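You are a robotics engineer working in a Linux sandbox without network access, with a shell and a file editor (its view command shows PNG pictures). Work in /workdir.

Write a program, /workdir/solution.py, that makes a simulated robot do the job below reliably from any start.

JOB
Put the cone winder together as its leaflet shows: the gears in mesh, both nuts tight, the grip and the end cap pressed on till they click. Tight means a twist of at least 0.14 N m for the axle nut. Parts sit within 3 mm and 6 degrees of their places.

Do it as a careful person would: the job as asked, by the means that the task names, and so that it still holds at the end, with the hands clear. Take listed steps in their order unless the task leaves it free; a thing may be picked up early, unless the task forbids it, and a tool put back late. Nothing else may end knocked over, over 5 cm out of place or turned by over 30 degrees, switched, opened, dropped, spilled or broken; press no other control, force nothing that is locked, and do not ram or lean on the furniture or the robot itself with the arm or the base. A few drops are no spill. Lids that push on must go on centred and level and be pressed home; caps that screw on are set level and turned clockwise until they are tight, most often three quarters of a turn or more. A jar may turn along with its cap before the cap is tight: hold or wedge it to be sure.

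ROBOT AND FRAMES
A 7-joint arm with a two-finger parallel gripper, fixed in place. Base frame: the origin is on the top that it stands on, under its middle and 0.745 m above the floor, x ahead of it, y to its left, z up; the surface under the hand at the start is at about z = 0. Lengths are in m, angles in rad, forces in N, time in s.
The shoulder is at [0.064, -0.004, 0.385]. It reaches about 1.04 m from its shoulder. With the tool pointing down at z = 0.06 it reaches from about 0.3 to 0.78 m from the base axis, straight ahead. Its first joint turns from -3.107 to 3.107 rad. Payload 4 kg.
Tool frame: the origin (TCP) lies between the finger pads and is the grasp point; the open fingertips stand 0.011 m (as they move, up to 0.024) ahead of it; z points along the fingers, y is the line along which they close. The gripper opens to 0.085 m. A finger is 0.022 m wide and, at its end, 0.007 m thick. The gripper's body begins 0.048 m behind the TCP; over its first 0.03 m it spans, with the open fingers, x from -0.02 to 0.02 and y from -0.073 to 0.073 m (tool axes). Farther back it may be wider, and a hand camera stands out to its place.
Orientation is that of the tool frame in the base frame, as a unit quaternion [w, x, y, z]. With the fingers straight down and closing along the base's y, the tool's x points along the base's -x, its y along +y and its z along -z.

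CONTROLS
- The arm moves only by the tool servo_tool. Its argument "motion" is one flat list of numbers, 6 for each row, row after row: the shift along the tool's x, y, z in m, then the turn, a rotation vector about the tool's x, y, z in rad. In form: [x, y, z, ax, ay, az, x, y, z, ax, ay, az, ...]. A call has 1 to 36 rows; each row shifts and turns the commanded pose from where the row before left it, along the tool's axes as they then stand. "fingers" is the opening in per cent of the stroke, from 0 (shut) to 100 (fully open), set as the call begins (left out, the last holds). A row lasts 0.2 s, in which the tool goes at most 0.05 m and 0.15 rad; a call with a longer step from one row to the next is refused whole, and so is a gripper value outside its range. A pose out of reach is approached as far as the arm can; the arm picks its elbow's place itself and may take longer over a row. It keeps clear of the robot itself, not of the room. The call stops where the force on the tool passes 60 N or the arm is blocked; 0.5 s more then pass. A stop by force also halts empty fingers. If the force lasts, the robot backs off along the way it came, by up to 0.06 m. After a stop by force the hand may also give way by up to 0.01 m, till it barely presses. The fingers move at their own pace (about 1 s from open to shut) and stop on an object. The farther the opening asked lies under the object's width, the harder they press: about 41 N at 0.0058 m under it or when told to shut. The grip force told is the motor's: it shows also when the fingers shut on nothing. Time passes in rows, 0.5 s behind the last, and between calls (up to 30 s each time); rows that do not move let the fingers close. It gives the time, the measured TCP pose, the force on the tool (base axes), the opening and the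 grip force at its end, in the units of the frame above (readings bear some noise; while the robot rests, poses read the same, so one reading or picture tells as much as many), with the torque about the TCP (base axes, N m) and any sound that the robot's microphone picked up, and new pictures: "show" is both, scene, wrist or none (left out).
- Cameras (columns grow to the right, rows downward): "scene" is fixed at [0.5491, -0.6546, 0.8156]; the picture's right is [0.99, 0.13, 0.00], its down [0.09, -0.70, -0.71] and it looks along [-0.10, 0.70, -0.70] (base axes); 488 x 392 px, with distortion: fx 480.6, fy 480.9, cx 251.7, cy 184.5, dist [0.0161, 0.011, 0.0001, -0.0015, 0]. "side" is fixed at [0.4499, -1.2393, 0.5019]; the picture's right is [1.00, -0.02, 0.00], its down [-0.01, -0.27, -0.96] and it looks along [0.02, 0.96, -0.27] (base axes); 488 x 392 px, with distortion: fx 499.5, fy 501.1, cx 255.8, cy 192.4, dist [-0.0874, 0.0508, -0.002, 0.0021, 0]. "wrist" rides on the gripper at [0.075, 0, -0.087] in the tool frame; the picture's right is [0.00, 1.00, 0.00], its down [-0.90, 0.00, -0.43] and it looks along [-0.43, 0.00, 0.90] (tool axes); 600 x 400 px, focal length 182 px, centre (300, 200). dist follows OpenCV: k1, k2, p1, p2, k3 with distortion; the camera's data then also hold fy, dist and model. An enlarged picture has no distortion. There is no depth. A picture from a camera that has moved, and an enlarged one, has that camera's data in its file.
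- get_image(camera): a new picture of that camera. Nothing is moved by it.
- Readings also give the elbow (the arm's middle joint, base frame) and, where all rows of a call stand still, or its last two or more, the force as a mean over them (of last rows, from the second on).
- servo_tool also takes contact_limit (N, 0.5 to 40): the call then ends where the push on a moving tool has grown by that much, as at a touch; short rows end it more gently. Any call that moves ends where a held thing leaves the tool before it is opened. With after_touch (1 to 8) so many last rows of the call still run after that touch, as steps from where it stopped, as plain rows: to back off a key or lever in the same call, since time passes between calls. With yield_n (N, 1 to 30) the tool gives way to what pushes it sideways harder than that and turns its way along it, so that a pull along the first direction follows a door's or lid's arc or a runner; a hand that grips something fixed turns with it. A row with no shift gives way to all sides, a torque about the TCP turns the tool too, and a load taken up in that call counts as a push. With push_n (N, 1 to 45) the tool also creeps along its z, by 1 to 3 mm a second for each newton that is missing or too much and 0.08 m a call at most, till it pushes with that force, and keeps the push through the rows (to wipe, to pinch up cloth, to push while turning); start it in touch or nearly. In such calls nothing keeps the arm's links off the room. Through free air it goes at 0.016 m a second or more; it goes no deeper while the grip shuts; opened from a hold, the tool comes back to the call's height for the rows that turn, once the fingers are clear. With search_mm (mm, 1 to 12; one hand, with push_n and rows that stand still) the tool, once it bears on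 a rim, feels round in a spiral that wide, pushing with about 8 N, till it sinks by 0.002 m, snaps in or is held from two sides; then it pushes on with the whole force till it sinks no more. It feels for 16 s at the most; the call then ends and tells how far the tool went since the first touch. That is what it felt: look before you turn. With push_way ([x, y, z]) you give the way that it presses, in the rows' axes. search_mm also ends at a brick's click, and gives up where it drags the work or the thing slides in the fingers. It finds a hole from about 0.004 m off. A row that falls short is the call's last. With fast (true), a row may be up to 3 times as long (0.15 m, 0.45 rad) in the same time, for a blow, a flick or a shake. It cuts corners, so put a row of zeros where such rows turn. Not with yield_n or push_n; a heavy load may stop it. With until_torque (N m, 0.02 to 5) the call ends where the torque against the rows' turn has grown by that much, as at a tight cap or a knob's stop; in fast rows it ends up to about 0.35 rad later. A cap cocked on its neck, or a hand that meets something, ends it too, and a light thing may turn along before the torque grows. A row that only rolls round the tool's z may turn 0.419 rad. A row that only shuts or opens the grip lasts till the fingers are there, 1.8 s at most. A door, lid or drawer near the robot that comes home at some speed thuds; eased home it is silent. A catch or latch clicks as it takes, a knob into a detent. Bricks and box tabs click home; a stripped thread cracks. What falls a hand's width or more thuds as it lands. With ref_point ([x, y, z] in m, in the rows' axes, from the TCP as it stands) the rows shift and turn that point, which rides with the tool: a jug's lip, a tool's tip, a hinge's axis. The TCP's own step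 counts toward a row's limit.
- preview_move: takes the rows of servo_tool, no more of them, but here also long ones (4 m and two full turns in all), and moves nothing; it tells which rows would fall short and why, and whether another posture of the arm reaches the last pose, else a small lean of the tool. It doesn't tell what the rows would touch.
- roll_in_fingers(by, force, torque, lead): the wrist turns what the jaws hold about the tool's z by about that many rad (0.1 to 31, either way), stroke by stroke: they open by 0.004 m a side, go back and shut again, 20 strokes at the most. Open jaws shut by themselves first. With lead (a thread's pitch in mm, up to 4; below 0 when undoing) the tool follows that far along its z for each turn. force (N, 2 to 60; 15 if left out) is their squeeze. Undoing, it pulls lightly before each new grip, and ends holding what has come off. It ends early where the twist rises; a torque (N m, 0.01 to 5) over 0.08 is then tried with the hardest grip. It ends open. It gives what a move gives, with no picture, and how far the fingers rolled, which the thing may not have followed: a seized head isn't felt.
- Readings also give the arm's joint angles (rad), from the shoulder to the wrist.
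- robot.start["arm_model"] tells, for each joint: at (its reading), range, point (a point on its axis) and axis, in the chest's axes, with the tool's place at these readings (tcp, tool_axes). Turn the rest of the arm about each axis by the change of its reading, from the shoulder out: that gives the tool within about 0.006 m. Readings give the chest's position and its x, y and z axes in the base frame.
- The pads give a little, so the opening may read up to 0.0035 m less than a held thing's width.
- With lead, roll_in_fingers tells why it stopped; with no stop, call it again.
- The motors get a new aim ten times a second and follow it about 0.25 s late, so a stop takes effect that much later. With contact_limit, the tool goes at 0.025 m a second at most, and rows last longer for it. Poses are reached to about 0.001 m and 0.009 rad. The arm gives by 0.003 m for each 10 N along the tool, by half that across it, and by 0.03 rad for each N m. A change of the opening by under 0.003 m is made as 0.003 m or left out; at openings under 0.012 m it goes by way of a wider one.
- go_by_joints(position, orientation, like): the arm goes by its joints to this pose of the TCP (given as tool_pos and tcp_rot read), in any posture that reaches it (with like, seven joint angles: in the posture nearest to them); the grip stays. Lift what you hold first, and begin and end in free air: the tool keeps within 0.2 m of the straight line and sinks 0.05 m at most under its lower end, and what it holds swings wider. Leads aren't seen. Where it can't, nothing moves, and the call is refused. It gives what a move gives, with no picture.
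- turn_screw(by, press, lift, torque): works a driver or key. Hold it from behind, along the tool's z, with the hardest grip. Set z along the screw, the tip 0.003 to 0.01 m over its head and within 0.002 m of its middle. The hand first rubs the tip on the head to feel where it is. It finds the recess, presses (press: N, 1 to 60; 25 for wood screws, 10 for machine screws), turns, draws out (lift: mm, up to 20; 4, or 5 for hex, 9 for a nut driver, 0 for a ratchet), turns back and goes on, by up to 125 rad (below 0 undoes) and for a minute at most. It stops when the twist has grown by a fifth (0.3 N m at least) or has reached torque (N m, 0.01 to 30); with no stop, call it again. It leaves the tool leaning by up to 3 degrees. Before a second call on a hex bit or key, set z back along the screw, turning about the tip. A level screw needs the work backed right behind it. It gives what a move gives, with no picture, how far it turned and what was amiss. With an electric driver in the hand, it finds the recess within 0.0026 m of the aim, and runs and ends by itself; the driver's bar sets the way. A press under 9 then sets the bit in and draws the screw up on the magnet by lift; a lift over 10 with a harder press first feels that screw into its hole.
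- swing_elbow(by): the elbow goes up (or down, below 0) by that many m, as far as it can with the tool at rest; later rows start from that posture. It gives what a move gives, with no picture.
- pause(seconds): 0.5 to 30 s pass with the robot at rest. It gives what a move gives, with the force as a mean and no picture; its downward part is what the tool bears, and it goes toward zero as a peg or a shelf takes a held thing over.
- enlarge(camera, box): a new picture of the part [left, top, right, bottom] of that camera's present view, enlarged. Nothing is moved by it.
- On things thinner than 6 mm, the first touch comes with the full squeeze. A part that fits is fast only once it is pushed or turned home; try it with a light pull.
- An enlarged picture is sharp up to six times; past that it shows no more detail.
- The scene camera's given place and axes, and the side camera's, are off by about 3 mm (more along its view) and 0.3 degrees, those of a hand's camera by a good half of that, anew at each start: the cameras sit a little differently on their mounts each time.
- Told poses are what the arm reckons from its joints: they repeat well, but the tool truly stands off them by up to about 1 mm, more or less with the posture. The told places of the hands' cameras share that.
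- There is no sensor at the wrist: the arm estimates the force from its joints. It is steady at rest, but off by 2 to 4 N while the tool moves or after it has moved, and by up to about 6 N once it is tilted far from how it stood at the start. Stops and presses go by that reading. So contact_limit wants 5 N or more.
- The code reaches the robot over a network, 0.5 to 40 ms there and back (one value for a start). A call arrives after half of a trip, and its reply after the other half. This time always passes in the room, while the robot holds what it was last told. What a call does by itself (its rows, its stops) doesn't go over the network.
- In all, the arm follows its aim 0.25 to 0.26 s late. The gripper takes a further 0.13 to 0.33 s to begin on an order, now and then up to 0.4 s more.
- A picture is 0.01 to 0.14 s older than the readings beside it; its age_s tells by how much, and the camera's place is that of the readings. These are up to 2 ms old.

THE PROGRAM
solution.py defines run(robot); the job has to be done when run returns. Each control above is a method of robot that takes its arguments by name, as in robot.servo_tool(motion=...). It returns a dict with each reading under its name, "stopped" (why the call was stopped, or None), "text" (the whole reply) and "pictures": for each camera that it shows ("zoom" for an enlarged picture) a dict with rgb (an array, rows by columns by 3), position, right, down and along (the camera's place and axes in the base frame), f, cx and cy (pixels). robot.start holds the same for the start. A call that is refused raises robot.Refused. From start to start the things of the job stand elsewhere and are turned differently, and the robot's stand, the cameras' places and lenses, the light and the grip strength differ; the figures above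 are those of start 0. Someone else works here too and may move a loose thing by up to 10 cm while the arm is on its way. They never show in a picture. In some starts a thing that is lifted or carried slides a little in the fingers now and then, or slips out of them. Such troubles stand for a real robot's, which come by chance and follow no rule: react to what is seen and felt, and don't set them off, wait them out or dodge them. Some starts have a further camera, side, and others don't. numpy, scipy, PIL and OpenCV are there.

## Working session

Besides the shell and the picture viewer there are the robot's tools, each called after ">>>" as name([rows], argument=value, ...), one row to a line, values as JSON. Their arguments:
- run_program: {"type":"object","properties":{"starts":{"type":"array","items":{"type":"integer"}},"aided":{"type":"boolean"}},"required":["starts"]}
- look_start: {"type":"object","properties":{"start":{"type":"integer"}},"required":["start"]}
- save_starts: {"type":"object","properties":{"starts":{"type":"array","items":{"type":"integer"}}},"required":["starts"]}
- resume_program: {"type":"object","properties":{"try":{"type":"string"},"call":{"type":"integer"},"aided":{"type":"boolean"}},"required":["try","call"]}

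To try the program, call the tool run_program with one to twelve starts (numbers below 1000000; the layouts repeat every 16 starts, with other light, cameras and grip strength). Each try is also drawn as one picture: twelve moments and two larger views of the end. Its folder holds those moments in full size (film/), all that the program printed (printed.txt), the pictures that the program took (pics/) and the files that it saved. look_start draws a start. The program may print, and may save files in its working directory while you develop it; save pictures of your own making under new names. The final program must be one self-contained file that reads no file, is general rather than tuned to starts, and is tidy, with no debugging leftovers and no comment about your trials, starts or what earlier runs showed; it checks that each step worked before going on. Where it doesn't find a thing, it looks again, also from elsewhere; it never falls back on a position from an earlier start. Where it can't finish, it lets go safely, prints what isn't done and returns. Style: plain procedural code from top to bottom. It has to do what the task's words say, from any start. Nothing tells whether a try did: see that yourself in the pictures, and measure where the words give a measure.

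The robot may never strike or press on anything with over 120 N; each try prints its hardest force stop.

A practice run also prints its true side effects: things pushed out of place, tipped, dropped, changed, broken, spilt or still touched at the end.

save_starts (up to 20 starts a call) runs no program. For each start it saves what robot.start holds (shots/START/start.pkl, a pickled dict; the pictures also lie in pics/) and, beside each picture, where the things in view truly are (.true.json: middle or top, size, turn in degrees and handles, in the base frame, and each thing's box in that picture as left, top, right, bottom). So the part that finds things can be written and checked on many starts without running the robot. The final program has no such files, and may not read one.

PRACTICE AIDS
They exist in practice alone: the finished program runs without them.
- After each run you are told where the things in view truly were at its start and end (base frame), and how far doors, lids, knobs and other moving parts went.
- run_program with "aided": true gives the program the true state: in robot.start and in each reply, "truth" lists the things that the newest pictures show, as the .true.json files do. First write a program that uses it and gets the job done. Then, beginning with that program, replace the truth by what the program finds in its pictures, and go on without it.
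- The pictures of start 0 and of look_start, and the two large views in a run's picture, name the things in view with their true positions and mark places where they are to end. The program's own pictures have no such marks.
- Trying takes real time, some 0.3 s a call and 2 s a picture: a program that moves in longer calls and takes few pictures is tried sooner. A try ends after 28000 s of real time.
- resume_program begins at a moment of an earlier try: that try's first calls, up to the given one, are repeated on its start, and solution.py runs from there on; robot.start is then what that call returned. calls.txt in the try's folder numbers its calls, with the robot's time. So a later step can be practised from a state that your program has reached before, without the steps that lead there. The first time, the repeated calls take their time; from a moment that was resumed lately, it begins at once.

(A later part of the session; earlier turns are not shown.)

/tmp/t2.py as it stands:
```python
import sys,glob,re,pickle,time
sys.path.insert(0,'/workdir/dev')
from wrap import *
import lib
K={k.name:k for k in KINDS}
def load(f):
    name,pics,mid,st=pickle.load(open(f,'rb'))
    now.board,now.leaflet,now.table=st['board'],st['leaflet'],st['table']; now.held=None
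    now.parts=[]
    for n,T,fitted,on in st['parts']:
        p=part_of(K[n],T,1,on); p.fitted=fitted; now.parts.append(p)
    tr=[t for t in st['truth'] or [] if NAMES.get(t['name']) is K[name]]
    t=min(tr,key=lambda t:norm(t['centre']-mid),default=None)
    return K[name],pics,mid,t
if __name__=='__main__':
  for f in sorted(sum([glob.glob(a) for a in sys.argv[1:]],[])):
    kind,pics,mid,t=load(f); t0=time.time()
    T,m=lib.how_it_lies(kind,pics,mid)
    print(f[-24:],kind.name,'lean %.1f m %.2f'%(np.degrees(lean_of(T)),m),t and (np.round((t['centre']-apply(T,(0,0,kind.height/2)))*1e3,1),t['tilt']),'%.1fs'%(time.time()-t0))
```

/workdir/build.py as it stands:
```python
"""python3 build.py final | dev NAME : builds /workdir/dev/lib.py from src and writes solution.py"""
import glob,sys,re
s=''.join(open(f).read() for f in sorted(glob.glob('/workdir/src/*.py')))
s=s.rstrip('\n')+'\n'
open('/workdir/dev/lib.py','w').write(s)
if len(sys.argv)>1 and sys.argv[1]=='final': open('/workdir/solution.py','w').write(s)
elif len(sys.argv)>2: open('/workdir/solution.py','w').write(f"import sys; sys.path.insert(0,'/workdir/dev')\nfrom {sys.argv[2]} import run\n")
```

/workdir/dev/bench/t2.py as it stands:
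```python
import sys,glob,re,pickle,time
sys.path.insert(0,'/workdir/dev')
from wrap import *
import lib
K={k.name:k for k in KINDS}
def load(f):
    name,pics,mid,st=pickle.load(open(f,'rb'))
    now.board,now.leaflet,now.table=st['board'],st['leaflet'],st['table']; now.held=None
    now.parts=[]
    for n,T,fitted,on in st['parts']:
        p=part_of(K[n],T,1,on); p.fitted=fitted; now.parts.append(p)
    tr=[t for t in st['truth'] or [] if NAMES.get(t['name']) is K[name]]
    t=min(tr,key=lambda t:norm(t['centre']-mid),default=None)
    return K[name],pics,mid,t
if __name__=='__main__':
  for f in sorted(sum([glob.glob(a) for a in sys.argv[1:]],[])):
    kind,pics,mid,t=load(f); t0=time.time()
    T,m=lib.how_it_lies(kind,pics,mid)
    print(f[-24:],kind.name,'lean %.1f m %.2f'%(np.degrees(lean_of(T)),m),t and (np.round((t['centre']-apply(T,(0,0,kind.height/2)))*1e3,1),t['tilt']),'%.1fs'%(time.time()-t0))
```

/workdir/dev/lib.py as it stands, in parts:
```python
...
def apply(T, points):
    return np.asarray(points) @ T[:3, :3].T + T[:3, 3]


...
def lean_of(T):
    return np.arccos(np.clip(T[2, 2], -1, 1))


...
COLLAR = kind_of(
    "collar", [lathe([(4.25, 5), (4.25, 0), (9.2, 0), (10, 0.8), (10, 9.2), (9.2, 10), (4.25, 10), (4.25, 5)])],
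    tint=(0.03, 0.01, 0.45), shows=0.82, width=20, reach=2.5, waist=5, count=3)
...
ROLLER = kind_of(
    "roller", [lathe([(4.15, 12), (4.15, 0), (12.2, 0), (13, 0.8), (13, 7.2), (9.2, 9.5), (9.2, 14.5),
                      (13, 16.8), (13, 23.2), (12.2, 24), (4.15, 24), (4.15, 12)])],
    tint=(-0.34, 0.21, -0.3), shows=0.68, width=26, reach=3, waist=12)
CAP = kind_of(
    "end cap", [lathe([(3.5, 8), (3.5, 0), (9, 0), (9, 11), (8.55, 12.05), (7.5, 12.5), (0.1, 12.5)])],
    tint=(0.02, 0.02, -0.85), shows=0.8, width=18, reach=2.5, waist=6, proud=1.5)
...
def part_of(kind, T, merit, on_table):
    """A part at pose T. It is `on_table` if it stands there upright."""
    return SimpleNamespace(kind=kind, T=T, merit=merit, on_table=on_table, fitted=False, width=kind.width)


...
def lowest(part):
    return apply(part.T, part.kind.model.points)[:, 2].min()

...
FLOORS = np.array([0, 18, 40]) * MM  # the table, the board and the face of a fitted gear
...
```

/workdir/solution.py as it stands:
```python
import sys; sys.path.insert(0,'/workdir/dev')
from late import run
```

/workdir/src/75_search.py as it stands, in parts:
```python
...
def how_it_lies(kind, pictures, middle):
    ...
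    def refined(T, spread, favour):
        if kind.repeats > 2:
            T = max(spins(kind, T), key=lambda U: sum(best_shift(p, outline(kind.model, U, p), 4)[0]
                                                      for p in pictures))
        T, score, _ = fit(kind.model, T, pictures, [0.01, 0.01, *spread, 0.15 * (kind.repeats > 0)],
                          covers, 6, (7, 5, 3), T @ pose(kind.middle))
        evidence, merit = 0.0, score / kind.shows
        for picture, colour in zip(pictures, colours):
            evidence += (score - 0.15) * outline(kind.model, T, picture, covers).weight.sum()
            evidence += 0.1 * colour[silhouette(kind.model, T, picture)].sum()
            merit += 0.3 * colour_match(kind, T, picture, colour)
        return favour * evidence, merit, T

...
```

>>> run_program(starts=[164,168,173], aided=true)

```text
start 164: the program ran to its end; ended at 389 s after 209 calls; force stops 0; side effects: none; picture: runs/035_start164/film.png
truly, at the start (base frame, m): white spacer collar middle [0.607, -0.017, 0.005], turned -114.0 degrees; white spacer collar middle [0.51, 0.098, 0.005], turned 131.0 degrees; white spacer collar middle [0.496, -0.335, 0.005], turned 117.0 degrees; large crank gear middle [0.339, -0.102, 0.018], turned 136.0 degrees; dark idler gear middle [0.366, 0.141, 0.012], turned 18.0 degrees; geared spindle middle [0.457, -0.208, 0.05], turned 23.0 degrees; empty green card cone middle [0.724, -0.178, 0.055], turned 22.0 degrees; yarn guide middle [0.893, -0.086, 0.053], turned 39.0 degrees; blue tension roller middle [0.428, -0.407, 0.012], turned -101.0 degrees; axle nut middle [0.444, 0.092, 0.007], turned 154.0 degrees; axle nut middle [0.466, -0.126, 0.007], turned 39.0 degrees;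 red crank grip middle [0.227, -0.184, 0.024], turned -114.0 degrees; black end cap middle [0.685, -0.253, 0.007], turned 12.0 degrees; cone winder leaflet middle [0.706, 0.091, 0.133], turned -45.0 degrees; shaft lever middle [0.415, 0.292, 0.006], turned -45.0 degrees; shaft lever middle [0.384, 0.323, 0.006], turned -45.0 degrees
truly, at the end (base frame, m): white spacer collar middle [0.607, -0.017, 0.005], turned -114.0 degrees; white spacer collar middle [0.51, 0.098, 0.005], turned 131.0 degrees; white spacer collar middle [0.496, -0.335, 0.005], turned 117.0 degrees; large crank gear middle [0.339, -0.102, 0.018], turned 136.0 degrees; dark idler gear middle [0.366, 0.141, 0.012], turned 18.0 degrees; geared spindle middle [0.457, -0.208, 0.05], turned 23.0 degrees; empty green card cone middle [0.724, -0.178, 0.055], turned 22.0 degrees; yarn guide middle [0.632, -0.141, 0.071], turned 135.0 degrees; blue tension roller middle [0.592, -0.182, 0.03], turned -61.0 degrees; axle nut middle [0.444, 0.092, 0.007], turned 154.0 degrees; axle nut middle [0.466, -0.126, 0.007], turned 39.0 degrees; red crank grip middle [0.227, -0.184, 0.024], turned -114.0 degrees; black end cap middle [0.592, -0.182, 0.051], turned -39.0 degrees; cone winder leaflet middle [0.687, 0.116, 0.133], turned -46.0 degrees; dark swift arm middle [0.817, -0.3, 0.01], turned 45.0 degrees; pale swift arm middle [0.859, -0.343, 0.01], turned 45.0 degrees
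The cone winder is put together.
calls 209 sim 389.4 real 365

start 168: the program ran to its end; ended at 462 s after 275 calls; force stops 0; side effects: none; picture: runs/035_start168/film.png
truly, at the start (base frame, m): white spacer collar middle [0.017, -0.315, 0.005], turned 51.0 degrees; white spacer collar middle [0.416, -0.49, 0.005], turned 17.0 degrees; white spacer collar middle [0.164, -0.604, 0.005], turned -148.0 degrees; large crank gear middle [0.282, -0.181, 0.018], turned -84.0 degrees; dark idler gear middle [0.408, -0.152, 0.012], turned 94.0 degrees; geared spindle middle [0.223, -0.522, 0.05], turned 37.0 degrees; empty green card cone middle [0.053, -0.555, 0.055], turned 95.0 degrees; yarn guide middle [0.416, -0.653, 0.053], turned -108.0 degrees; blue tension roller middle [0.215, -0.448, 0.012], turned 125.0 degrees; axle nut middle [0.176, -0.307, 0.007], turned -111.0 degrees; axle nut middle [0.189, -0.355, 0.007], turned -48.0 degrees; red crank grip middle [0.223, -0.604, 0.024], turned -155.0 degrees; black end cap middle [0.479, -0.665, 0.007], turned -5.0 degrees; cone winder leaflet middle [0.567, -0.424, 0.133], turned -89.0 degrees; shaft lever middle [0.5, -0.087, 0.006], turned -90.0 degrees; shaft lever middle [0.5, -0.043, 0.006], turned -90.0 degrees
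truly, at the end (base frame, m): white spacer collar middle [0.017, -0.315, 0.005], turned 51.0 degrees; white spacer collar middle [0.416, -0.49, 0.005], turned 17.0 degrees; white spacer collar middle [0.164, -0.604, 0.005], turned -148.0 degrees; large crank gear middle [0.282, -0.181, 0.018], turned -84.0 degrees; dark idler gear middle [0.408, -0.152, 0.012], turned 94.0 degrees; geared spindle middle [0.223, -0.522, 0.05], turned 37.0 degrees; empty green card cone middle [0.053, -0.555, 0.055], turned 95.0 degrees; yarn guide middle [0.347, -0.547, 0.071], turned -90.0 degrees; blue tension roller middle [0.29, -0.547, 0.03], turned 143.0 degrees; axle nut middle [0.176, -0.307, 0.007], turned -111.0 degrees; axle nut middle [0.189, -0.355, 0.007], turned -48.0 degrees; red crank grip middle [0.223, -0.604, 0.024], turned -155.0 degrees; black end cap middle [0.29, -0.547, 0.05], turned -51.0 degrees; cone winder leaflet middle [0.567, -0.424, 0.133], turned -89.0 degrees; dark swift arm middle [0.365, -0.79, 0.01], turned 0.0 degrees; pale swift arm middle [0.365, -0.85, 0.01], turned 0.0 degrees
The cone winder is put together.
calls 275 sim 461.9 real 430

start 173: the program ran to its end; ended at 294 s after 178 calls; force stops 0; side effects: none; picture: runs/035_start173/film.png
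truly, at the start (base frame, m): white spacer collar middle [0.401, 0.199, 0.005], turned -29.0 degrees; white spacer collar middle [0.316, 0.4, 0.005], turned -71.0 degrees; white spacer collar middle [0.255, 0.416, 0.005], turned -24.0 degrees; large crank gear middle [0.141, 0.367, 0.018], turned -12.0 degrees; dark idler gear middle [0.185, 0.235, 0.012], turned -49.0 degrees; geared spindle middle [0.622, 0.294, 0.05], turned -118.0 degrees; empty green card cone middle [0.549, 0.081, 0.055], turned 131.0 degrees; yarn guide middle [0.349, 0.167, 0.053], turned 150.0 degrees; blue tension roller middle [0.579, 0.426, 0.012], turned -135.0 degrees; axle nut middle [0.36, 0.425, 0.007], turned -103.0 degrees; axle nut middle [0.52, 0.427, 0.007], turned 78.0 degrees; red crank grip middle [0.39, 0.249, 0.024], turned -108.0 degrees; black end cap middle [0.631, 0.511, 0.007], turned -33.0 degrees; cone winder leaflet middle [0.385, 0.564, 0.133], turned 0.0 degrees
truly, at the end (base frame, m): white spacer collar middle [0.401, 0.199, 0.005], turned -29.0 degrees; white spacer collar middle [0.316, 0.4, 0.005], turned -71.0 degrees; white spacer collar middle [0.255, 0.416, 0.005], turned -24.0 degrees; large crank gear middle [0.141, 0.367, 0.018], turned -12.0 degrees; dark idler gear middle [0.185, 0.235, 0.012], turned -49.0 degrees; geared spindle middle [0.622, 0.294, 0.05], turned -118.0 degrees; empty green card cone middle [0.549, 0.081, 0.055], turned 131.0 degrees; yarn guide middle [0.497, 0.347, 0.071], turned 180.0 degrees; blue tension roller middle [0.497, 0.29, 0.03], turned -153.0 degrees; axle nut middle [0.36, 0.425, 0.007], turned -103.0 degrees; axle nut middle [0.52, 0.427, 0.007], turned 78.0 degrees; red crank grip middle [0.39, 0.249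, 0.024], turned -108.0 degrees; black end cap middle [0.497, 0.29, 0.05], turned -81.0 degrees; cone winder leaflet middle [0.385, 0.564, 0.133], turned 0.0 degrees; dark swift arm middle [0.74, 0.365, 0.01], turned 90.0 degrees; pale swift arm middle [0.8, 0.365, 0.01], turned 90.0 degrees
The cone winder is put together.
calls 178 sim 293.6 real 276
```

```bash
cd /workdir; for n in 164 168 173; do echo == $n; grep -E '^## ' runs/035_start$n/log.txt | grep -vE 'pin_shift|find_board|measure_|go_over' | cut -c4-110 | tail -n +6 | head -32; done; ls /tmp/cands.pkl
```

```text
== 164
71 134 find end cap -> end cap T[685.4, -252.8, -0.0] yaw -0.0 lean 0.0
84 153 pick_up end cap [60] -> True
94 165 lower_on end cap -> True left 1.3
97 168 find end cap -> end cap T[592.1, -181.4, 44.3] yaw -50.6 lean 0.0
105 178 press_till_click end cap T[592.1, -181.5, 43.7] yaw -44.9 lean 0.0 -> True
106 178 find end cap -> end cap T[592.1, -181.5, 43.9] yaw -50.6 lean 0.0
106 178 find yarn guide -> yarn guide T[892.9, -86.4, 0.0] yaw 39.1 lean 0.0
112 184 pick_up yarn guide [2] -> False
112 184 find yarn guide -> yarn guide T[892.9, -86.3, 0.0] yaw 39.5 lean 0.0
117 198 pick_up yarn guide [2] -> False
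117 198 find yarn guide -> yarn guide T[892.9, -86.3, 0.0] yaw 39.5 lean 0.0
122 213 pick_up yarn guide [2] -> False
140 256 slide_leaflet 1.0 -> None T[618.5, 50.5, 0.0] yaw -46.2 lean 0.0
140 256 make_room yarn guide -> None
140 256 find yarn guide -> yarn guide T[892.9, -86.3, 0.0] yaw 39.4 lean 0.0
155 282 pick_up yarn guide [2] -> True
169 302 mislay yarn guide -> None
169 302 set_down -> None
182 326 how_it_lies yarn guide [2] [420.0, -400.9, 12.2] -> ('T[419.0, -401.8, -0.6] yaw 131.5 lean 0.0', 1
182 326 inspect yarn guide [419.7, -407.0, 20.0] -> None added
182 326 find yarn guide -> yarn guide T[419.0, -401.8, 0.0] yaw 131.5 lean 0.0
195 367 pick_up yarn guide [2] -> True
205 385 lower_on yarn guide -> True left -0.3
208 388 find yarn guide -> yarn guide T[632.2, -140.7, 18.0] yaw -45.1 lean 0.0
== 168
70 132 find end cap -> end cap T[479.5, -665.4, 0.0] yaw -0.0 lean 0.0
76 140 pick_up end cap [60] -> False
76 140 find end cap -> end cap T[479.3, -665.7, 0.0] yaw -0.0 lean 0.0
81 152 pick_up end cap [60] -> False
81 152 find end cap -> end cap T[479.4, -665.8, 0.0] yaw -0.0 lean 0.0
86 164 pick_up end cap [60] -> False
99 197 pick_up yarn guide -> True
112 214 mislay yarn guide -> None
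112 214 set_down -> None
112 214 make_room end cap -> None
124 234 how_it_lies yarn guide [2] [118.5, -458.5, 14.2] -> ('T[119.4, -460.3, -0.1] yaw 5.7 lean 0.0', 1.3
124 234 inspect yarn guide [120.7, -471.1, 20.0] -> None added
124 234 find end cap -> end cap T[478.8, -665.5, 0.0] yaw -0.0 lean 0.0
139 273 pick_up end cap [60] -> True
152 290 mislay end cap -> None
152 290 set_down -> None
164 311 how_it_lies end cap [2] [25.2, -456.5, 7.7] -> ('T[24.6, -455.9, 0.8] yaw -0.0 lean 0.0', 1.4703) l
164 311 inspect end cap [25.7, -456.4, 9.0] -> None added
164 311 find end cap -> end cap T[24.6, -455.9, 0.0] yaw -0.0 lean 0.0
177 333 pick_up end cap [60] -> True
184 343 lower_on end cap -> False left 19.4
196 358 mislay end cap -> None
196 358 set_down -> None
208 377 how_it_lies end cap [2] [16.9, -452.3, 8.7] -> ('T[16.4, -451.6, 1.4] yaw -0.0 lean 0.0', 1.4872) l
208 377 inspect end cap [17.1, -452.7, 9.0] -> None added
208 377 find end cap -> end cap T[16.4, -451.6, 0.0] yaw -0.0 lean 0.0
221 400 pick_up end cap [60] -> True
231 411 lower_on end cap -> True left 0.4
234 414 find end cap -> end cap T[289.8, -547.7, 44.4] yaw 30.2 lean 0.0
246 427 press_till_click end cap T[290.0, -547.6, 43.7] yaw -89.9 lean 0.0 -> True
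247 427 find end cap -> end cap T[289.5, -547.3, 43.8] yaw 30.2 lean 0.0
247 427 find yarn guide -> yarn guide T[119.4, -460.3, 0.0] yaw 5.7 lean 0.0
== 173
72 138 find end cap -> end cap T[632.5, 510.6, 0.0] yaw -0.0 lean 0.0
86 158 pick_up end cap [60] -> True
99 180 mislay end cap -> None
99 180 set_down -> None
112 204 how_it_lies end cap [2] [567.2, 185.6, 6.7] -> ('T[566.9, 185.3, -0.4] yaw -0.0 lean 0.0', 1.4821) 
112 204 inspect end cap [567.8, 185.7, 9.0] -> None added
112 204 find end cap -> end cap T[566.9, 185.3, 0.0] yaw -0.0 lean 0.0
125 231 pick_up end cap [60] -> True
135 244 lower_on end cap -> True left 0.3
138 246 find end cap -> end cap T[497.7, 289.6, 44.5] yaw 42.0 lean 0.0
149 259 press_till_click end cap T[497.5, 289.6, 43.7] yaw -0.1 lean 0.0 -> True
150 259 find end cap -> end cap T[497.3, 289.6, 43.6] yaw 42.0 lean 0.0
150 259 find yarn guide -> yarn guide T[349.3, 166.5, 0.0] yaw -29.8 lean 0.0
164 277 pick_up yarn guide [2] -> True
174 289 lower_on yarn guide -> True left -0.0
177 292 find yarn guide -> yarn guide T[497.3, 346.5, 17.8] yaw -0.0 lean 0.0
/tmp/cands.pkl
```

```bash
cd /workdir; grep -nE '^(## )?(17[2-9]|18[0-5]) ' runs/035_start168/log.txt | cut -c1-230
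cat > /tmp/t29.py <<'E'
import sys; sys.path.insert(0,'/tmp')
from t2 import *
import itertools
D=pickle.load(open('/tmp/cands.pkl','rb')); C=[]
for f,n,mid,t,cs in D:
    kind=K[n]; rows=[]
    for fav,score,w,col,merit,T in cs:
        lean=np.degrees(lean_of(T)); d=norm(t['centre']-apply(T,(0,0,kind.height/2)))*1e3
        dl=min(abs(lean-t['tilt']),abs(180-lean-t['tilt']) if kind in(COLLAR,ROLLER,CAP) else 999)
        low=lowest(part_of(kind,T,0,0))
        rows.append((fav,score,w,col,merit,lean,low,d<3.5 and dl<6))
    C.append((f,kind,t,np.array(rows,float)))
print(len(C),'solvable',sum(c[3][:,7].any() for c in C))
def ev(base,cw,fav,lyf,sink,show=False,rel=0):
    ok=0
    for f,kind,t,R in C:
        e=(R[:,1]-base-rel*kind.shows)*R[:,2]*2/2+cw*R[:,3]
        onfloor=np.abs(R[:,6,None]-FLOORS).min(1)<.003
        e=e*np.where(R[:,0]>1,fav,np.where(onfloor&(np.abs(R[:,5]-90)<5),lyf,1))*np.where(R[:,6]<-.003,sink,1)
        r=R[np.argmax(e)]; ok+=r[7]
        if show and not r[7]: print(f[5:-4],kind.name,t['tilt'],'got lean %.0f m %.2f'%(r[5],r[4]),'solvable' if R[:,7].any() else '')
    return ok
res=sorted(((ev(b,c,f,l,s,rel=r),b,c,f,l,s,r) for (b,r),c,f,l,s in itertools.product(((.15,0),(.25,0),(0,.3),(0,.4),(0,.5)),(.05,.1,.2),(1.05,1.1,1.2),(1,1.1,1.2),(1,.8))),reverse=True)
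print(ev(.15,.1,1.1,1,1)); [print(r) for r in res[:12]]
ev(*res[0][1:6],True,res[0][6])
E
python3 /tmp/t29.py
```

```text
222:172 preview_move {'motion': 1} every row is in reach
223:## 172 326 go_over [472] end cap -> T[24.8, -455.3, 27.0] yaw 78.0 lean 180.0
224:173 servo_tool {'motion': 5} t: 328.0 | p: [0.0244, -0.4555, 0.049] | F: [0.8, -0.4, -1.2] | gap: 0.0281 | grip: 0.2 | q: [-1.639, 0.901, 0.019, 1.824, -0.037, 0.419, -0.096]
225:174 servo_tool {'motion': 7, 'contact_limit': 10} t: 329.9 | p: [0.0249, -0.4555, 0.0264] | F: [0.6, -0.8, -1.1] | gap: 0.0281 | grip: 0.1 | q: [-1.639, 0.951, 0.017, 1.819, -0.04, 0.372, -0.094]
226:175 servo_tool {'motion': 1, 'fingers': 12.941176470588237} t: 331.8 | p: [0.0249, -0.4555, 0.0264] | F: [0.6, -0.8, -1.1] | gap: 0.018 | grip: 27.8 | q: [-1.639, 0.951, 0.017, 1.819, -0.04, 0.372, -0.094]
227:176 enlarge {'camera': 'wrist'} 
228:## 176 332 measure_held -> True score 0.6 grasp [-1.0, 0.1, 26.4] d [-0.8, 0.1, -0.0] [-0.0, -1.0, -0.0] TRUE-d [0.0, -0.4, 0.8] yaw -84.0 tilt 0 dbg 19
229:177 servo_tool {'motion': 5} t: 333.4 | p: [0.0246, -0.4551, 0.0765] | F: [0.4, -0.1, -1.9] | gap: 0.018 | grip: 27.3 | q: [-1.634, 0.84, 0.026, 1.829, -0.042, 0.475, -0.094]
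230:## 177 333 pick_up end cap [60] -> True
231:178 servo_tool {'motion': 4} t: 334.9 | p: [0.0248, -0.4551, 0.1602] | F: [1.4, -0.8, -1.3] | gap: 0.018 | grip: 28.2 | q: [-1.623, 0.667, 0.04, 1.803, -0.04, 0.674, -0.094]
232:179 go_by_joints {} t: 339.1 | p: [0.2615, -0.5446, 0.1602] | F: [0.5, -1.8, -0.3] | gap: 0.0104 | grip: 10.6 | q: [-1.232, 0.878, -0.01, 1.319, -0.009, 0.937, 1.126]
233:180 servo_tool {'motion': 2} t: 340.1 | p: [0.2615, -0.5447, 0.1519] | F: [0.1, -1.6, -0.4] | gap: 0.0104 | grip: 10.7 | q: [-1.234, 0.89, -0.01, 1.323, -0.009, 0.92, 1.126]
234:181 enlarge {'camera': 'wrist'} 
235:182 servo_tool {'motion': 4} t: 342.7 | p: [0.2616, -0.5447, 0.0895] | F: [1.5, -1.4, -0.2] | gap: 0.0104 | grip: 10.1 | q: [-1.234, 0.988, -0.012, 1.346, -0.009, 0.799, 1.127]
236:183 enlarge {'camera': 'wrist'} 
237:## 183 343 pin_shift end cap [290.0, -547.6, 51.7] -> T[-0.3, 0.1, -0.0] yaw -0.0 lean 0.0
238:184 enlarge {'camera': 'wrist'} 
239:## 184 343 measure_held -> False score -0.02 grasp [-1.0, 0.1, 26.4] d [0.0, 0.0, 0.0] [0.0, 0.0, 0.0] TRUE-d [-1.1, -0.3, 49.7] yaw 23.0 tilt 16 dbg 20
240:## 184 343 lower_on end cap -> False left 19.4
241:185 enlarge {'camera': 'wrist'} 
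242:## 185 343 measure_held -> False score 0.05 grasp [-1.0, 0.1, 26.4] d [0.0, 0.0, 0.0] [0.0, 0.0, 0.0] TRUE-d [-1.1, -0.3, 49.7] yaw 23.0 tilt 16 dbg 21
166 solvable 166
159.0
(np.float64(164.0), 0, 0.2, 1.1, 1, 1, 0.5)
(np.float64(164.0), 0, 0.2, 1.1, 1, 0.8, 0.5)
(np.float64(164.0), 0, 0.2, 1.05, 1, 1, 0.5)
(np.float64(164.0), 0, 0.2, 1.05, 1, 0.8, 0.5)
(np.float64(164.0), 0, 0.1, 1.2, 1, 0.8, 0.5)
(np.float64(164.0), 0, 0.1, 1.1, 1, 0.8, 0.5)
(np.float64(164.0), 0, 0.1, 1.05, 1, 0.8, 0.5)
(np.float64(163.0), 0.25, 0.2, 1.05, 1, 0.8, 0)
(np.float64(163.0), 0, 0.2, 1.2, 1.1, 1, 0.5)
(np.float64(163.0), 0, 0.2, 1.2, 1.1, 0.8, 0.5)
(np.float64(163.0), 0, 0.2, 1.1, 1.1, 1, 0.5)
(np.float64(163.0), 0, 0.2, 1.1, 1.1, 0.8, 0.5)
029_start141/lie_094 grip 86 got lean 94 m 1.39 solvable
031_start152/lie_111 grip 86 got lean 94 m 1.35 solvable
```

```bash
cd /workdir; python3 - <<'E'
p='src/75_search.py'; s=open(p).read()
s=s.replace("evidence += (score - 0.15) * outline","evidence += (score - 0.5 * kind.shows) * outline").replace("evidence += 0.1 * colour[","evidence += 0.2 * colour[")
open(p,'w').write(s)
E
python3 build.py dev full
```

```text
(no output)
```

>>> run_program(starts=[180,184,189,176,188,178,179,182], aided=true)

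```text
start 180: the program ran to its end; ended at 1308 s after 621 calls; force stops 0; side effects: none; picture: runs/036_start180/film.png
truly, at the start (base frame, m): white spacer collar middle [0.607, -0.017, 0.005], turned -114.0 degrees; white spacer collar middle [0.51, 0.098, 0.005], turned 131.0 degrees; white spacer collar middle [0.496, -0.335, 0.005], turned 117.0 degrees; large crank gear middle [0.339, -0.102, 0.018], turned 136.0 degrees; dark idler gear middle [0.366, 0.141, 0.012], turned 18.0 degrees; geared spindle middle [0.457, -0.208, 0.05], turned 23.0 degrees; empty green card cone middle [0.724, -0.178, 0.055], turned 22.0 degrees; yarn guide middle [0.893, -0.086, 0.053], turned 39.0 degrees; blue tension roller middle [0.428, -0.407, 0.012], turned -101.0 degrees; axle nut middle [0.444, 0.092, 0.007], turned 154.0 degrees; axle nut middle [0.466, -0.126, 0.007], turned 39.0 degrees; red crank grip middle [0.227, -0.184, 0.024], turned -114.0 degrees; black end cap middle [0.685, -0.253, 0.007], turned 12.0 degrees
truly, at the end (base frame, m): white spacer collar middle [0.529, -0.076, 0.023], turned 9.0 degrees; white spacer collar middle [0.472, -0.019, 0.023], turned -124.0 degrees; white spacer collar middle [0.565, -0.113, 0.023], turned 136.0 degrees; large crank gear middle [0.472, -0.019, 0.046], turned -46.0 degrees; dark idler gear middle [0.529, -0.076, 0.04], turned -42.0 degrees; geared spindle middle [0.565, -0.113, 0.078], turned 25.0 degrees; empty green card cone middle [0.565, -0.113, 0.103], turned 26.0 degrees; yarn guide middle [0.632, -0.141, 0.071], turned 135.0 degrees; blue tension roller middle [0.592, -0.181, 0.03], turned -56.0 degrees; axle nut middle [0.529, -0.076, 0.059], turned 180.0 degrees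; axle nut middle [0.472, -0.019, 0.059], turned -3.0 degrees; red crank grip middle [0.446, 0.007, 0.064], turned -78.0 degrees; black end cap middle [0.592, -0.181, 0.05], turned 63.0 degrees; cone winder leaflet middle [0.687, 0.116, 0.133], turned -46.0 degrees; dark swift arm middle [0.817, -0.3, 0.01], turned 45.0 degrees; pale swift arm middle [0.859, -0.343, 0.01], turned 45.0 degrees
LOST 111 collar 160.2
The cone winder is put together.
calls 621 sim 1307.7 real 1074

start 184: the program ran to its end; ended at 1621 s after 736 calls; force stops 0; side effects: none; picture: runs/036_start184/film.png
truly, at the start (base frame, m): white spacer collar middle [0.017, -0.315, 0.005], turned 51.0 degrees; white spacer collar middle [0.416, -0.49, 0.005], turned 17.0 degrees; white spacer collar middle [0.164, -0.604, 0.005], turned -148.0 degrees; large crank gear middle [0.282, -0.181, 0.018], turned -84.0 degrees; dark idler gear middle [0.408, -0.152, 0.012], turned 94.0 degrees; geared spindle middle [0.223, -0.522, 0.05], turned 37.0 degrees; empty green card cone middle [0.053, -0.555, 0.055], turned 95.0 degrees; yarn guide middle [0.416, -0.653, 0.053], turned -108.0 degrees; blue tension roller middle [0.215, -0.448, 0.012], turned 125.0 degrees; axle nut middle [0.176, -0.307, 0.007], turned -111.0 degrees; axle nut middle [0.189, -0.355, 0.007], turned -48.0 degrees; red crank grip middle [0.223, -0.604, 0.024], turned -155.0 degrees; black end cap middle [0.479, -0.665, 0.007], turned -5.0 degrees; cone winder leaflet middle [0.567, -0.424, 0.133], turned -89.0 degrees; shaft lever middle [0.5, -0.087, 0.006], turned -90.0 degrees; shaft lever middle [0.5, -0.043, 0.006], turned -90.0 degrees
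truly, at the end (base frame, m): white spacer collar middle [0.32, -0.48, 0.023], turned 86.0 degrees; white spacer collar middle [0.32, -0.347, 0.023], turned 136.0 degrees; white spacer collar middle [0.32, -0.428, 0.023], turned -171.0 degrees; large crank gear middle [0.32, -0.347, 0.046], turned -90.0 degrees; dark idler gear middle [0.32, -0.428, 0.04], turned 31.0 degrees; geared spindle middle [0.32, -0.479, 0.078], turned 35.0 degrees; empty green card cone middle [0.32, -0.48, 0.103], turned 126.0 degrees; yarn guide middle [0.347, -0.547, 0.071], turned -90.0 degrees; blue tension roller middle [0.29, -0.547, 0.03], turned 47.0 degrees; axle nut middle [0.32, -0.347, 0.059], turned -99.0 degrees; axle nut middle [0.32, -0.428, 0.059], turned -34.0 degrees; red crank grip middle [0.32, -0.31, 0.064], turned -106.0 degrees; black end cap middle [0.29, -0.547, 0.051], turned -65.0 degrees; cone winder leaflet middle [0.567, -0.424, 0.133], turned -89.0 degrees; dark swift arm middle [0.365, -0.79, 0.01], turned 0.0 degrees; pale swift arm middle [0.365, -0.85, 0.01], turned 0.0 degrees
The cone winder is put together.
calls 736 sim 1621.4 real 1225

start 189: the program ran to its end; ended at 1103 s after 517 calls; force stops 0; side effects: none; picture: runs/036_start189/film.png
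truly, at the start (base frame, m): white spacer collar middle [0.401, 0.199, 0.005], turned -29.0 degrees; white spacer collar middle [0.316, 0.4, 0.005], turned -71.0 degrees; white spacer collar middle [0.255, 0.416, 0.005], turned -24.0 degrees; large crank gear middle [0.141, 0.367, 0.018], turned -12.0 degrees; dark idler gear middle [0.185, 0.235, 0.012], turned -49.0 degrees; geared spindle middle [0.622, 0.294, 0.05], turned -118.0 degrees; empty green card cone middle [0.549, 0.081, 0.055], turned 131.0 degrees; yarn guide middle [0.349, 0.167, 0.053], turned 150.0 degrees; blue tension roller middle [0.579, 0.426, 0.012], turned -135.0 degrees; axle nut middle [0.36, 0.425, 0.007], turned -103.0 degrees; axle nut middle [0.52, 0.427, 0.007], turned 78.0 degrees; red crank grip middle [0.39, 0.249, 0.024], turned -108.0 degrees; black end cap middle [0.631, 0.511, 0.007], turned -33.0 degrees; cone winder leaflet middle [0.385, 0.564, 0.133], turned 0.0 degrees; shaft lever middle [0.037, 0.5, 0.006], turned 0.0 degrees; shaft lever middle [-0.007, 0.5, 0.006], turned 0.0 degrees
truly, at the end (base frame, m): white spacer collar middle [0.43, 0.32, 0.023], turned -44.0 degrees; large crank gear middle [0.297, 0.32, 0.046], turned -2.0 degrees; dark idler gear middle [0.378, 0.32, 0.04], turned -100.0 degrees; geared spindle middle [0.43, 0.32, 0.078], turned -74.0 degrees; empty green card cone middle [0.43, 0.321, 0.103], turned 155.0 degrees; yarn guide middle [0.497, 0.347, 0.071], turned 180.0 degrees; blue tension roller middle [0.497, 0.29, 0.03], turned -148.0 degrees; axle nut middle [0.297, 0.32, 0.059], turned -91.0 degrees; axle nut middle [0.378, 0.32, 0.059], turned 155.0 degrees; red crank grip middle [0.26, 0.321, 0.064], turned 180.0 degrees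; black end cap middle [0.497, 0.29, 0.05], turned -124.0 degrees; cone winder leaflet middle [0.385, 0.564, 0.133], turned 0.0 degrees; dark swift arm middle [0.74, 0.365, 0.01], turned 90.0 degrees; pale swift arm middle [0.8, 0.365, 0.01], turned 90.0 degrees
The cone winder is put together.
calls 517 sim 1103.1 real 894

start 176: the program ran to its end; ended at 1227 s after 595 calls; force stops 0; side effects: none; picture: runs/036_start176/film.png
truly, at the start (base frame, m): white spacer collar middle [0.38, -0.091, 0.005], turned -36.0 degrees; white spacer collar middle [0.572, 0.012, 0.005], turned -102.0 degrees; white spacer collar middle [0.574, -0.189, 0.005], turned 50.0 degrees; large crank gear middle [0.302, 0.223, 0.018], turned 44.0 degrees; dark idler gear middle [0.387, 0.317, 0.012], turned 64.0 degrees; geared spindle middle [0.406, -0.177, 0.05], turned 29.0 degrees; empty green card cone middle [0.777, -0.055, 0.055], turned -144.0 degrees; yarn guide middle [0.678, -0.093, 0.053], turned 123.0 degrees; blue tension roller middle [0.6, -0.139, 0.012], turned -106.0 degrees; axle nut middle [0.486, -0.202, 0.007], turned -87.0 degrees; axle nut middle [0.31, -0.067, 0.007], turned -91.0 degrees; red crank grip middle [0.174, -0.056, 0.024], turned -151.0 degrees; black end cap middle [0.508, 0.064, 0.007], turned -5.0 degrees; cone winder leaflet middle [0.635, 0.162, 0.133], turned -45.0 degrees
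truly, at the end (base frame, m): white spacer collar middle [0.458, -0.005, 0.023], turned -41.0 degrees; white spacer collar middle [0.401, 0.052, 0.023], turned 43.0 degrees; white spacer collar middle [0.495, -0.042, 0.023], turned 131.0 degrees; large crank gear middle [0.401, 0.051, 0.046], turned -45.0 degrees; dark idler gear middle [0.458, -0.005, 0.04], turned -64.0 degrees; geared spindle middle [0.494, -0.042, 0.078], turned 58.0 degrees; empty green card cone middle [0.494, -0.042, 0.103], turned -177.0 degrees; yarn guide middle [0.562, -0.07, 0.071], turned 135.0 degrees; blue tension roller middle [0.521, -0.111, 0.03], turned -97.0 degrees; axle nut middle [0.458, -0.005, 0.059], turned -62.0 degrees; axle nut middle [0.401, 0.052, 0.059], turned -60.0 degrees; red crank grip middle [0.375, 0.078, 0.064], turned -174.0 degrees; black end cap middle [0.521, -0.111, 0.05], turned -55.0 degrees; cone winder leaflet middle [0.635, 0.162, 0.133], turned -45.0 degrees; dark swift arm middle [0.746, -0.23, 0.01], turned 45.0 degrees; pale swift arm middle [0.789, -0.272, 0.01], turned 45.0 degrees
The cone winder is put together.
calls 595 sim 1226.5 real 1033

start 188: the program ran to its end; ended at 1204 s after 562 calls; force stops 0; side effects: none; picture: runs/036_start188/film.png
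truly, at the start (base frame, m): white spacer collar middle [0.417, 0.197, 0.005], turned 64.0 degrees; white spacer collar middle [0.58, 0.153, 0.005], turned 87.0 degrees; white spacer collar middle [0.494, 0.42, 0.005], turned 46.0 degrees; large crank gear middle [0.211, 0.276, 0.018], turned 6.0 degrees; dark idler gear middle [0.161, 0.444, 0.012], turned 23.0 degrees; geared spindle middle [0.633, 0.258, 0.05], turned -170.0 degrees; empty green card cone middle [0.528, 0.01, 0.055], turned -44.0 degrees; yarn guide middle [0.329, 0.43, 0.053], turned 166.0 degrees; blue tension roller middle [0.361, 0.109, 0.012], turned -17.0 degrees; axle nut middle [0.153, 0.526, 0.007], turned 75.0 degrees; axle nut middle [0.272, 0.048, 0.007], turned -36.0 degrees; red crank grip middle [0.365, 0.208, 0.024], turned -14.0 degrees; black end cap middle [0.552, 0.415, 0.007], turned -111.0 degrees; shaft lever middle [0.087, 0.5, 0.006], turned 0.0 degrees; shaft lever middle [0.043, 0.5, 0.006], turned 0.0 degrees; castle top middle [-0.023, 0.405, 0.023], turned 0.0 degrees
truly, at the end (base frame, m): white spacer collar middle [0.427, 0.32, 0.023], turned 87.0 degrees; white spacer collar middle [0.48, 0.32, 0.023], turned 119.0 degrees; white spacer collar middle [0.347, 0.32, 0.023], turned -160.0 degrees; large crank gear middle [0.347, 0.32, 0.046], turned -2.0 degrees; dark idler gear middle [0.427, 0.32, 0.04], turned -38.0 degrees; geared spindle middle [0.479, 0.32, 0.078], turned -156.0 degrees; empty green card cone middle [0.48, 0.32, 0.103], turned -8.0 degrees; yarn guide middle [0.547, 0.347, 0.071], turned -180.0 degrees; blue tension roller middle [0.547, 0.29, 0.03], turned -17.0 degrees; axle nut middle [0.347, 0.32, 0.059], turned -33.0 degrees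; axle nut middle [0.428, 0.32, 0.059], turned -1.0 degrees; red crank grip middle [0.31, 0.321, 0.064], turned -23.0 degrees; black end cap middle [0.547, 0.29, 0.05], turned -10.0 degrees; cone winder leaflet middle [0.435, 0.564, 0.133], turned 0.0 degrees; dark swift arm middle [0.79, 0.365, 0.01], turned 90.0 degrees; pale swift arm middle [0.85, 0.365, 0.01], turned 90.0 degrees
The cone winder is put together.
calls 562 sim 1204.5 real 1019

start 178: the program ran to its end; ended at 1044 s after 491 calls; force stops 0; side effects: none; picture: runs/036_start178/film.png
truly, at the start (base frame, m): white spacer collar middle [0.196, 0.391, 0.005], turned 120.0 degrees; white spacer collar middle [0.568, 0.205, 0.005], turned -120.0 degrees; white spacer collar middle [0.643, 0.117, 0.005], turned -139.0 degrees; large crank gear middle [0.301, 0.179, 0.018], turned -115.0 degrees; dark idler gear middle [0.282, 0.331, 0.012], turned 2.0 degrees; geared spindle middle [0.695, 0.273, 0.05], turned 15.0 degrees; empty green card cone middle [0.458, 0.091, 0.055], turned -28.0 degrees; yarn guide middle [0.692, 0.411, 0.053], turned 127.0 degrees; blue tension roller middle [0.464, 0.203, 0.012], turned 57.0 degrees; axle nut middle [0.211, 0.494, 0.007], turned -127.0 degrees; axle nut middle [0.528, 0.43, 0.007], turned 155.0 degrees; red crank grip middle [0.372, 0.419, 0.024], turned -97.0 degrees; black end cap middle [0.544, 0.077, 0.007], turned 50.0 degrees; cone winder leaflet middle [0.477, 0.567, 0.133], turned 1.0 degrees
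truly, at the end (base frame, m): white spacer collar middle [0.53, 0.32, 0.023], turned 107.0 degrees; white spacer collar middle [0.397, 0.32, 0.023], turned -109.0 degrees; white spacer collar middle [0.478, 0.32, 0.023], turned -103.0 degrees; large crank gear middle [0.397, 0.32, 0.046], turned -1.0 degrees; dark idler gear middle [0.478, 0.32, 0.04], turned -38.0 degrees; geared spindle middle [0.529, 0.32, 0.078], turned 74.0 degrees; empty green card cone middle [0.53, 0.321, 0.103], turned -4.0 degrees; yarn guide middle [0.597, 0.347, 0.071], turned -180.0 degrees; blue tension roller middle [0.597, 0.29, 0.03], turned -159.0 degrees; axle nut middle [0.478, 0.32, 0.059], turned -80.0 degrees; axle nut middle [0.397, 0.32, 0.059], turned 154.0 degrees; red crank grip middle [0.36, 0.321, 0.064], turned -61.0 degrees; black end cap middle [0.597, 0.29, 0.05], turned 68.0 degrees; cone winder leaflet middle [0.477, 0.567, 0.133], turned 1.0 degrees; dark swift arm middle [0.84, 0.365, 0.01], turned 90.0 degrees; pale swift arm middle [0.9, 0.365, 0.01], turned 90.0 degrees
The cone winder is put together.
calls 491 sim 1044.4 real 858

start 179: the program ran to its end; ended at 1730 s after 747 calls; force stops 0; side effects: none; picture: runs/036_start179/film.png
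truly, at the start (base frame, m): white spacer collar middle [0.214, -0.245, 0.005], turned 15.0 degrees; white spacer collar middle [0.199, -0.561, 0.005], turned -63.0 degrees; white spacer collar middle [0.435, -0.531, 0.005], turned -137.0 degrees; large crank gear middle [0.325, -0.296, 0.018], turned -87.0 degrees; dark idler gear middle [0.447, -0.262, 0.012], turned -175.0 degrees; geared spindle middle [0.248, -0.738, 0.05], turned -2.0 degrees; empty green card cone middle [0.416, -0.699, 0.055], turned 164.0 degrees; yarn guide middle [0.208, -0.641, 0.053], turned -63.0 degrees; blue tension roller middle [0.134, -0.39, 0.012], turned -29.0 degrees; axle nut middle [0.096, -0.657, 0.007], turned -159.0 degrees; axle nut middle [0.151, -0.528, 0.007], turned 127.0 degrees; red crank grip middle [0.216, -0.301, 0.024], turned 86.0 degrees; black end cap middle [0.145, -0.691, 0.007], turned -51.0 degrees; cone winder leaflet middle [0.564, -0.535, 0.133], turned -90.0 degrees; blue warp roller middle [0.23, -0.09, 0.023], turned -90.0 degrees; bare cloth roller middle [0.168, -0.09, 0.023], turned -90.0 degrees
truly, at the end (base frame, m): white spacer collar middle [0.32, -0.58, 0.023], turned 7.0 degrees; white spacer collar middle [0.32, -0.528, 0.023], turned -87.0 degrees; white spacer collar middle [0.32, -0.447, 0.023], turned 144.0 degrees; large crank gear middle [0.32, -0.447, 0.046], turned -93.0 degrees; dark idler gear middle [0.32, -0.528, 0.04], turned 136.0 degrees; geared spindle middle [0.32, -0.58, 0.078], turned 82.0 degrees; empty green card cone middle [0.32, -0.579, 0.103], turned 162.0 degrees; yarn guide middle [0.347, -0.647, 0.071], turned 90.0 degrees; blue tension roller middle [0.29, -0.647, 0.03], turned -28.0 degrees; axle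 nut middle [0.32, -0.447, 0.059], turned -74.0 degrees; axle nut middle [0.32, -0.528, 0.059], turned 140.0 degrees; red crank grip middle [0.322, -0.41, 0.064], turned 83.0 degrees; black end cap middle [0.29, -0.647, 0.05], turned 152.0 degrees; cone winder leaflet middle [0.564, -0.535, 0.133], turned -90.0 degrees; dark swift arm middle [0.365, -0.89, 0.01], turned 0.0 degrees; pale swift arm middle [0.365, -0.95, 0.01], turned 0.0 degrees
LOST 61 collar 159.2
The cone winder is put together.
calls 747 sim 1729.7 real 1298

start 182: the program ran to its end; ended at 1237 s after 583 calls; force stops 0; side effects: none; picture: runs/036_start182/film.png
truly, at the start (base frame, m): white spacer collar middle [0.408, 0.184, 0.005], turned -121.0 degrees; white spacer collar middle [0.451, 0.227, 0.005], turned 110.0 degrees; white spacer collar middle [0.283, 0.415, 0.005], turned 151.0 degrees; large crank gear middle [0.163, 0.262, 0.018], turned 4.0 degrees; dark idler gear middle [0.092, 0.475, 0.012], turned 1.0 degrees; geared spindle middle [0.402, 0.12, 0.05], turned -94.0 degrees; empty green card cone middle [0.644, 0.418, 0.055], turned 115.0 degrees; yarn guide middle [0.563, 0.417, 0.053], turned -147.0 degrees; blue tension roller middle [0.496, 0.424, 0.012], turned 53.0 degrees; axle nut middle [0.114, 0.364, 0.007], turned 175.0 degrees; axle nut middle [0.493, 0.199, 0.007], turned -74.0 degrees; red crank grip middle [0.272, 0.114, 0.024], turned 161.0 degrees; black end cap middle [0.373, 0.415, 0.007], turned -52.0 degrees; cone winder leaflet middle [0.385, 0.564, 0.133], turned 0.0 degrees
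truly, at the end (base frame, m): white spacer collar middle [0.377, 0.32, 0.023], turned -22.0 degrees; white spacer collar middle [0.429, 0.32, 0.023], turned 49.0 degrees; white spacer collar middle [0.297, 0.32, 0.023], turned -41.0 degrees; large crank gear middle [0.297, 0.32, 0.046], turned 1.0 degrees; dark idler gear middle [0.378, 0.32, 0.04], turned -121.0 degrees; geared spindle middle [0.429, 0.32, 0.078], turned -75.0 degrees; empty green card cone middle [0.429, 0.32, 0.103], turned 131.0 degrees; yarn guide middle [0.497, 0.347, 0.071], turned -180.0 degrees; blue tension roller middle [0.497, 0.29, 0.03], turned 35.0 degrees; axle nut middle [0.297, 0.32, 0.059], turned 135.0 degrees; axle nut middle [0.378, 0.32, 0.059], turned -63.0 degrees; red crank grip middle [0.26, 0.319, 0.064], turned 145.0 degrees; black end cap middle [0.497, 0.29, 0.05], turned 73.0 degrees; cone winder leaflet middle [0.385, 0.564, 0.133], turned 0.0 degrees; dark swift arm middle [0.74, 0.365, 0.01], turned 90.0 degrees; pale swift arm middle [0.8, 0.365, 0.01], turned 90.0 degrees
The cone winder is put together.
calls 579 sim 1237.3 real 1042
```

```bash
cd /workdir; for n in 180 184 189 176 188 178 179 182; do echo == $n; grep -E '^## ' runs/036_start$n/log.txt | grep -E 'False|LOST|mislay|set_down|make_room|inspect|-> None$' | grep -vE 'survey|mislay' | sed -E 's/ -> None//; s/T\[[^]]*\] yaw \S+ lean \S+//g; s/\[[^]]*\]//g; s/  +/ /g' | cut -d' ' -f2,4- | cut -c1-50 | tr '\n' ';'; echo; done
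```

```text
== 180
LOST collar board ;127 inspect collar no;138 inspect collar no;149 inspect collar no;342 set_down;354 inspect grip added;497 go_over yarn guide;497 pick_up yarn guide -> False;502 go_over yarn guide;502 pick_up yarn guide -> False;507 go_over yarn guide;507 pick_up yarn guide -> False;525 make_room yarn guide;554 set_down;567 inspect yarn guide added;
== 184
112 inspect collar no;120 inspect collar no;138 inspect collar no;158 inspect collar no;174 inspect collar no;185 inspect collar no;197 inspect collar no;205 inspect collar no;213 inspect collar no;232 inspect collar no;250 inspect collar no;261 inspect collar no;395 pick_up nut -> False;407 inspect nut added;552 go_over end cap;552 pick_up end cap -> False;557 go_over end cap;557 pick_up end cap -> False;562 go_over end cap;562 pick_up end cap -> False;588 set_down;588 make_room end cap;600 inspect yarn guide no;608 inspect yarn guide added;635 set_down;647 inspect end cap added;
== 189
85 pick_up collar -> False;97 inspect collar added;415 set_down;428 inspect end cap added;
== 176
85 pick_up collar -> False;97 inspect collar added;233 set_down;245 inspect nut added;352 set_down;365 inspect grip added;556 set_down;568 inspect cone added;
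== 188
138 pick_up crank gear -> False;150 inspect crank gear added;177 set_down;189 inspect crank gear added;314 set_down;326 inspect nut added;
== 178
425 set_down;437 inspect yarn guide added;
== 179
LOST collar board ;74 inspect collar added;90 inspect collar no;110 inspect collar no;130 inspect collar no;142 inspect collar no;154 inspect collar no;165 inspect collar no;173 inspect collar no;181 inspect collar no;253 inspect collar no;264 inspect collar no;275 inspect collar no;293 inspect collar no;310 inspect collar no;547 set_down;559 inspect spindle added;708 set_down;720 inspect cone added;
== 182
289 set_down;301 inspect grip added;324 lower_on grip -> False left 38.1;336 set_down;348 inspect grip added;540 set_down;552 inspect cone added;
```

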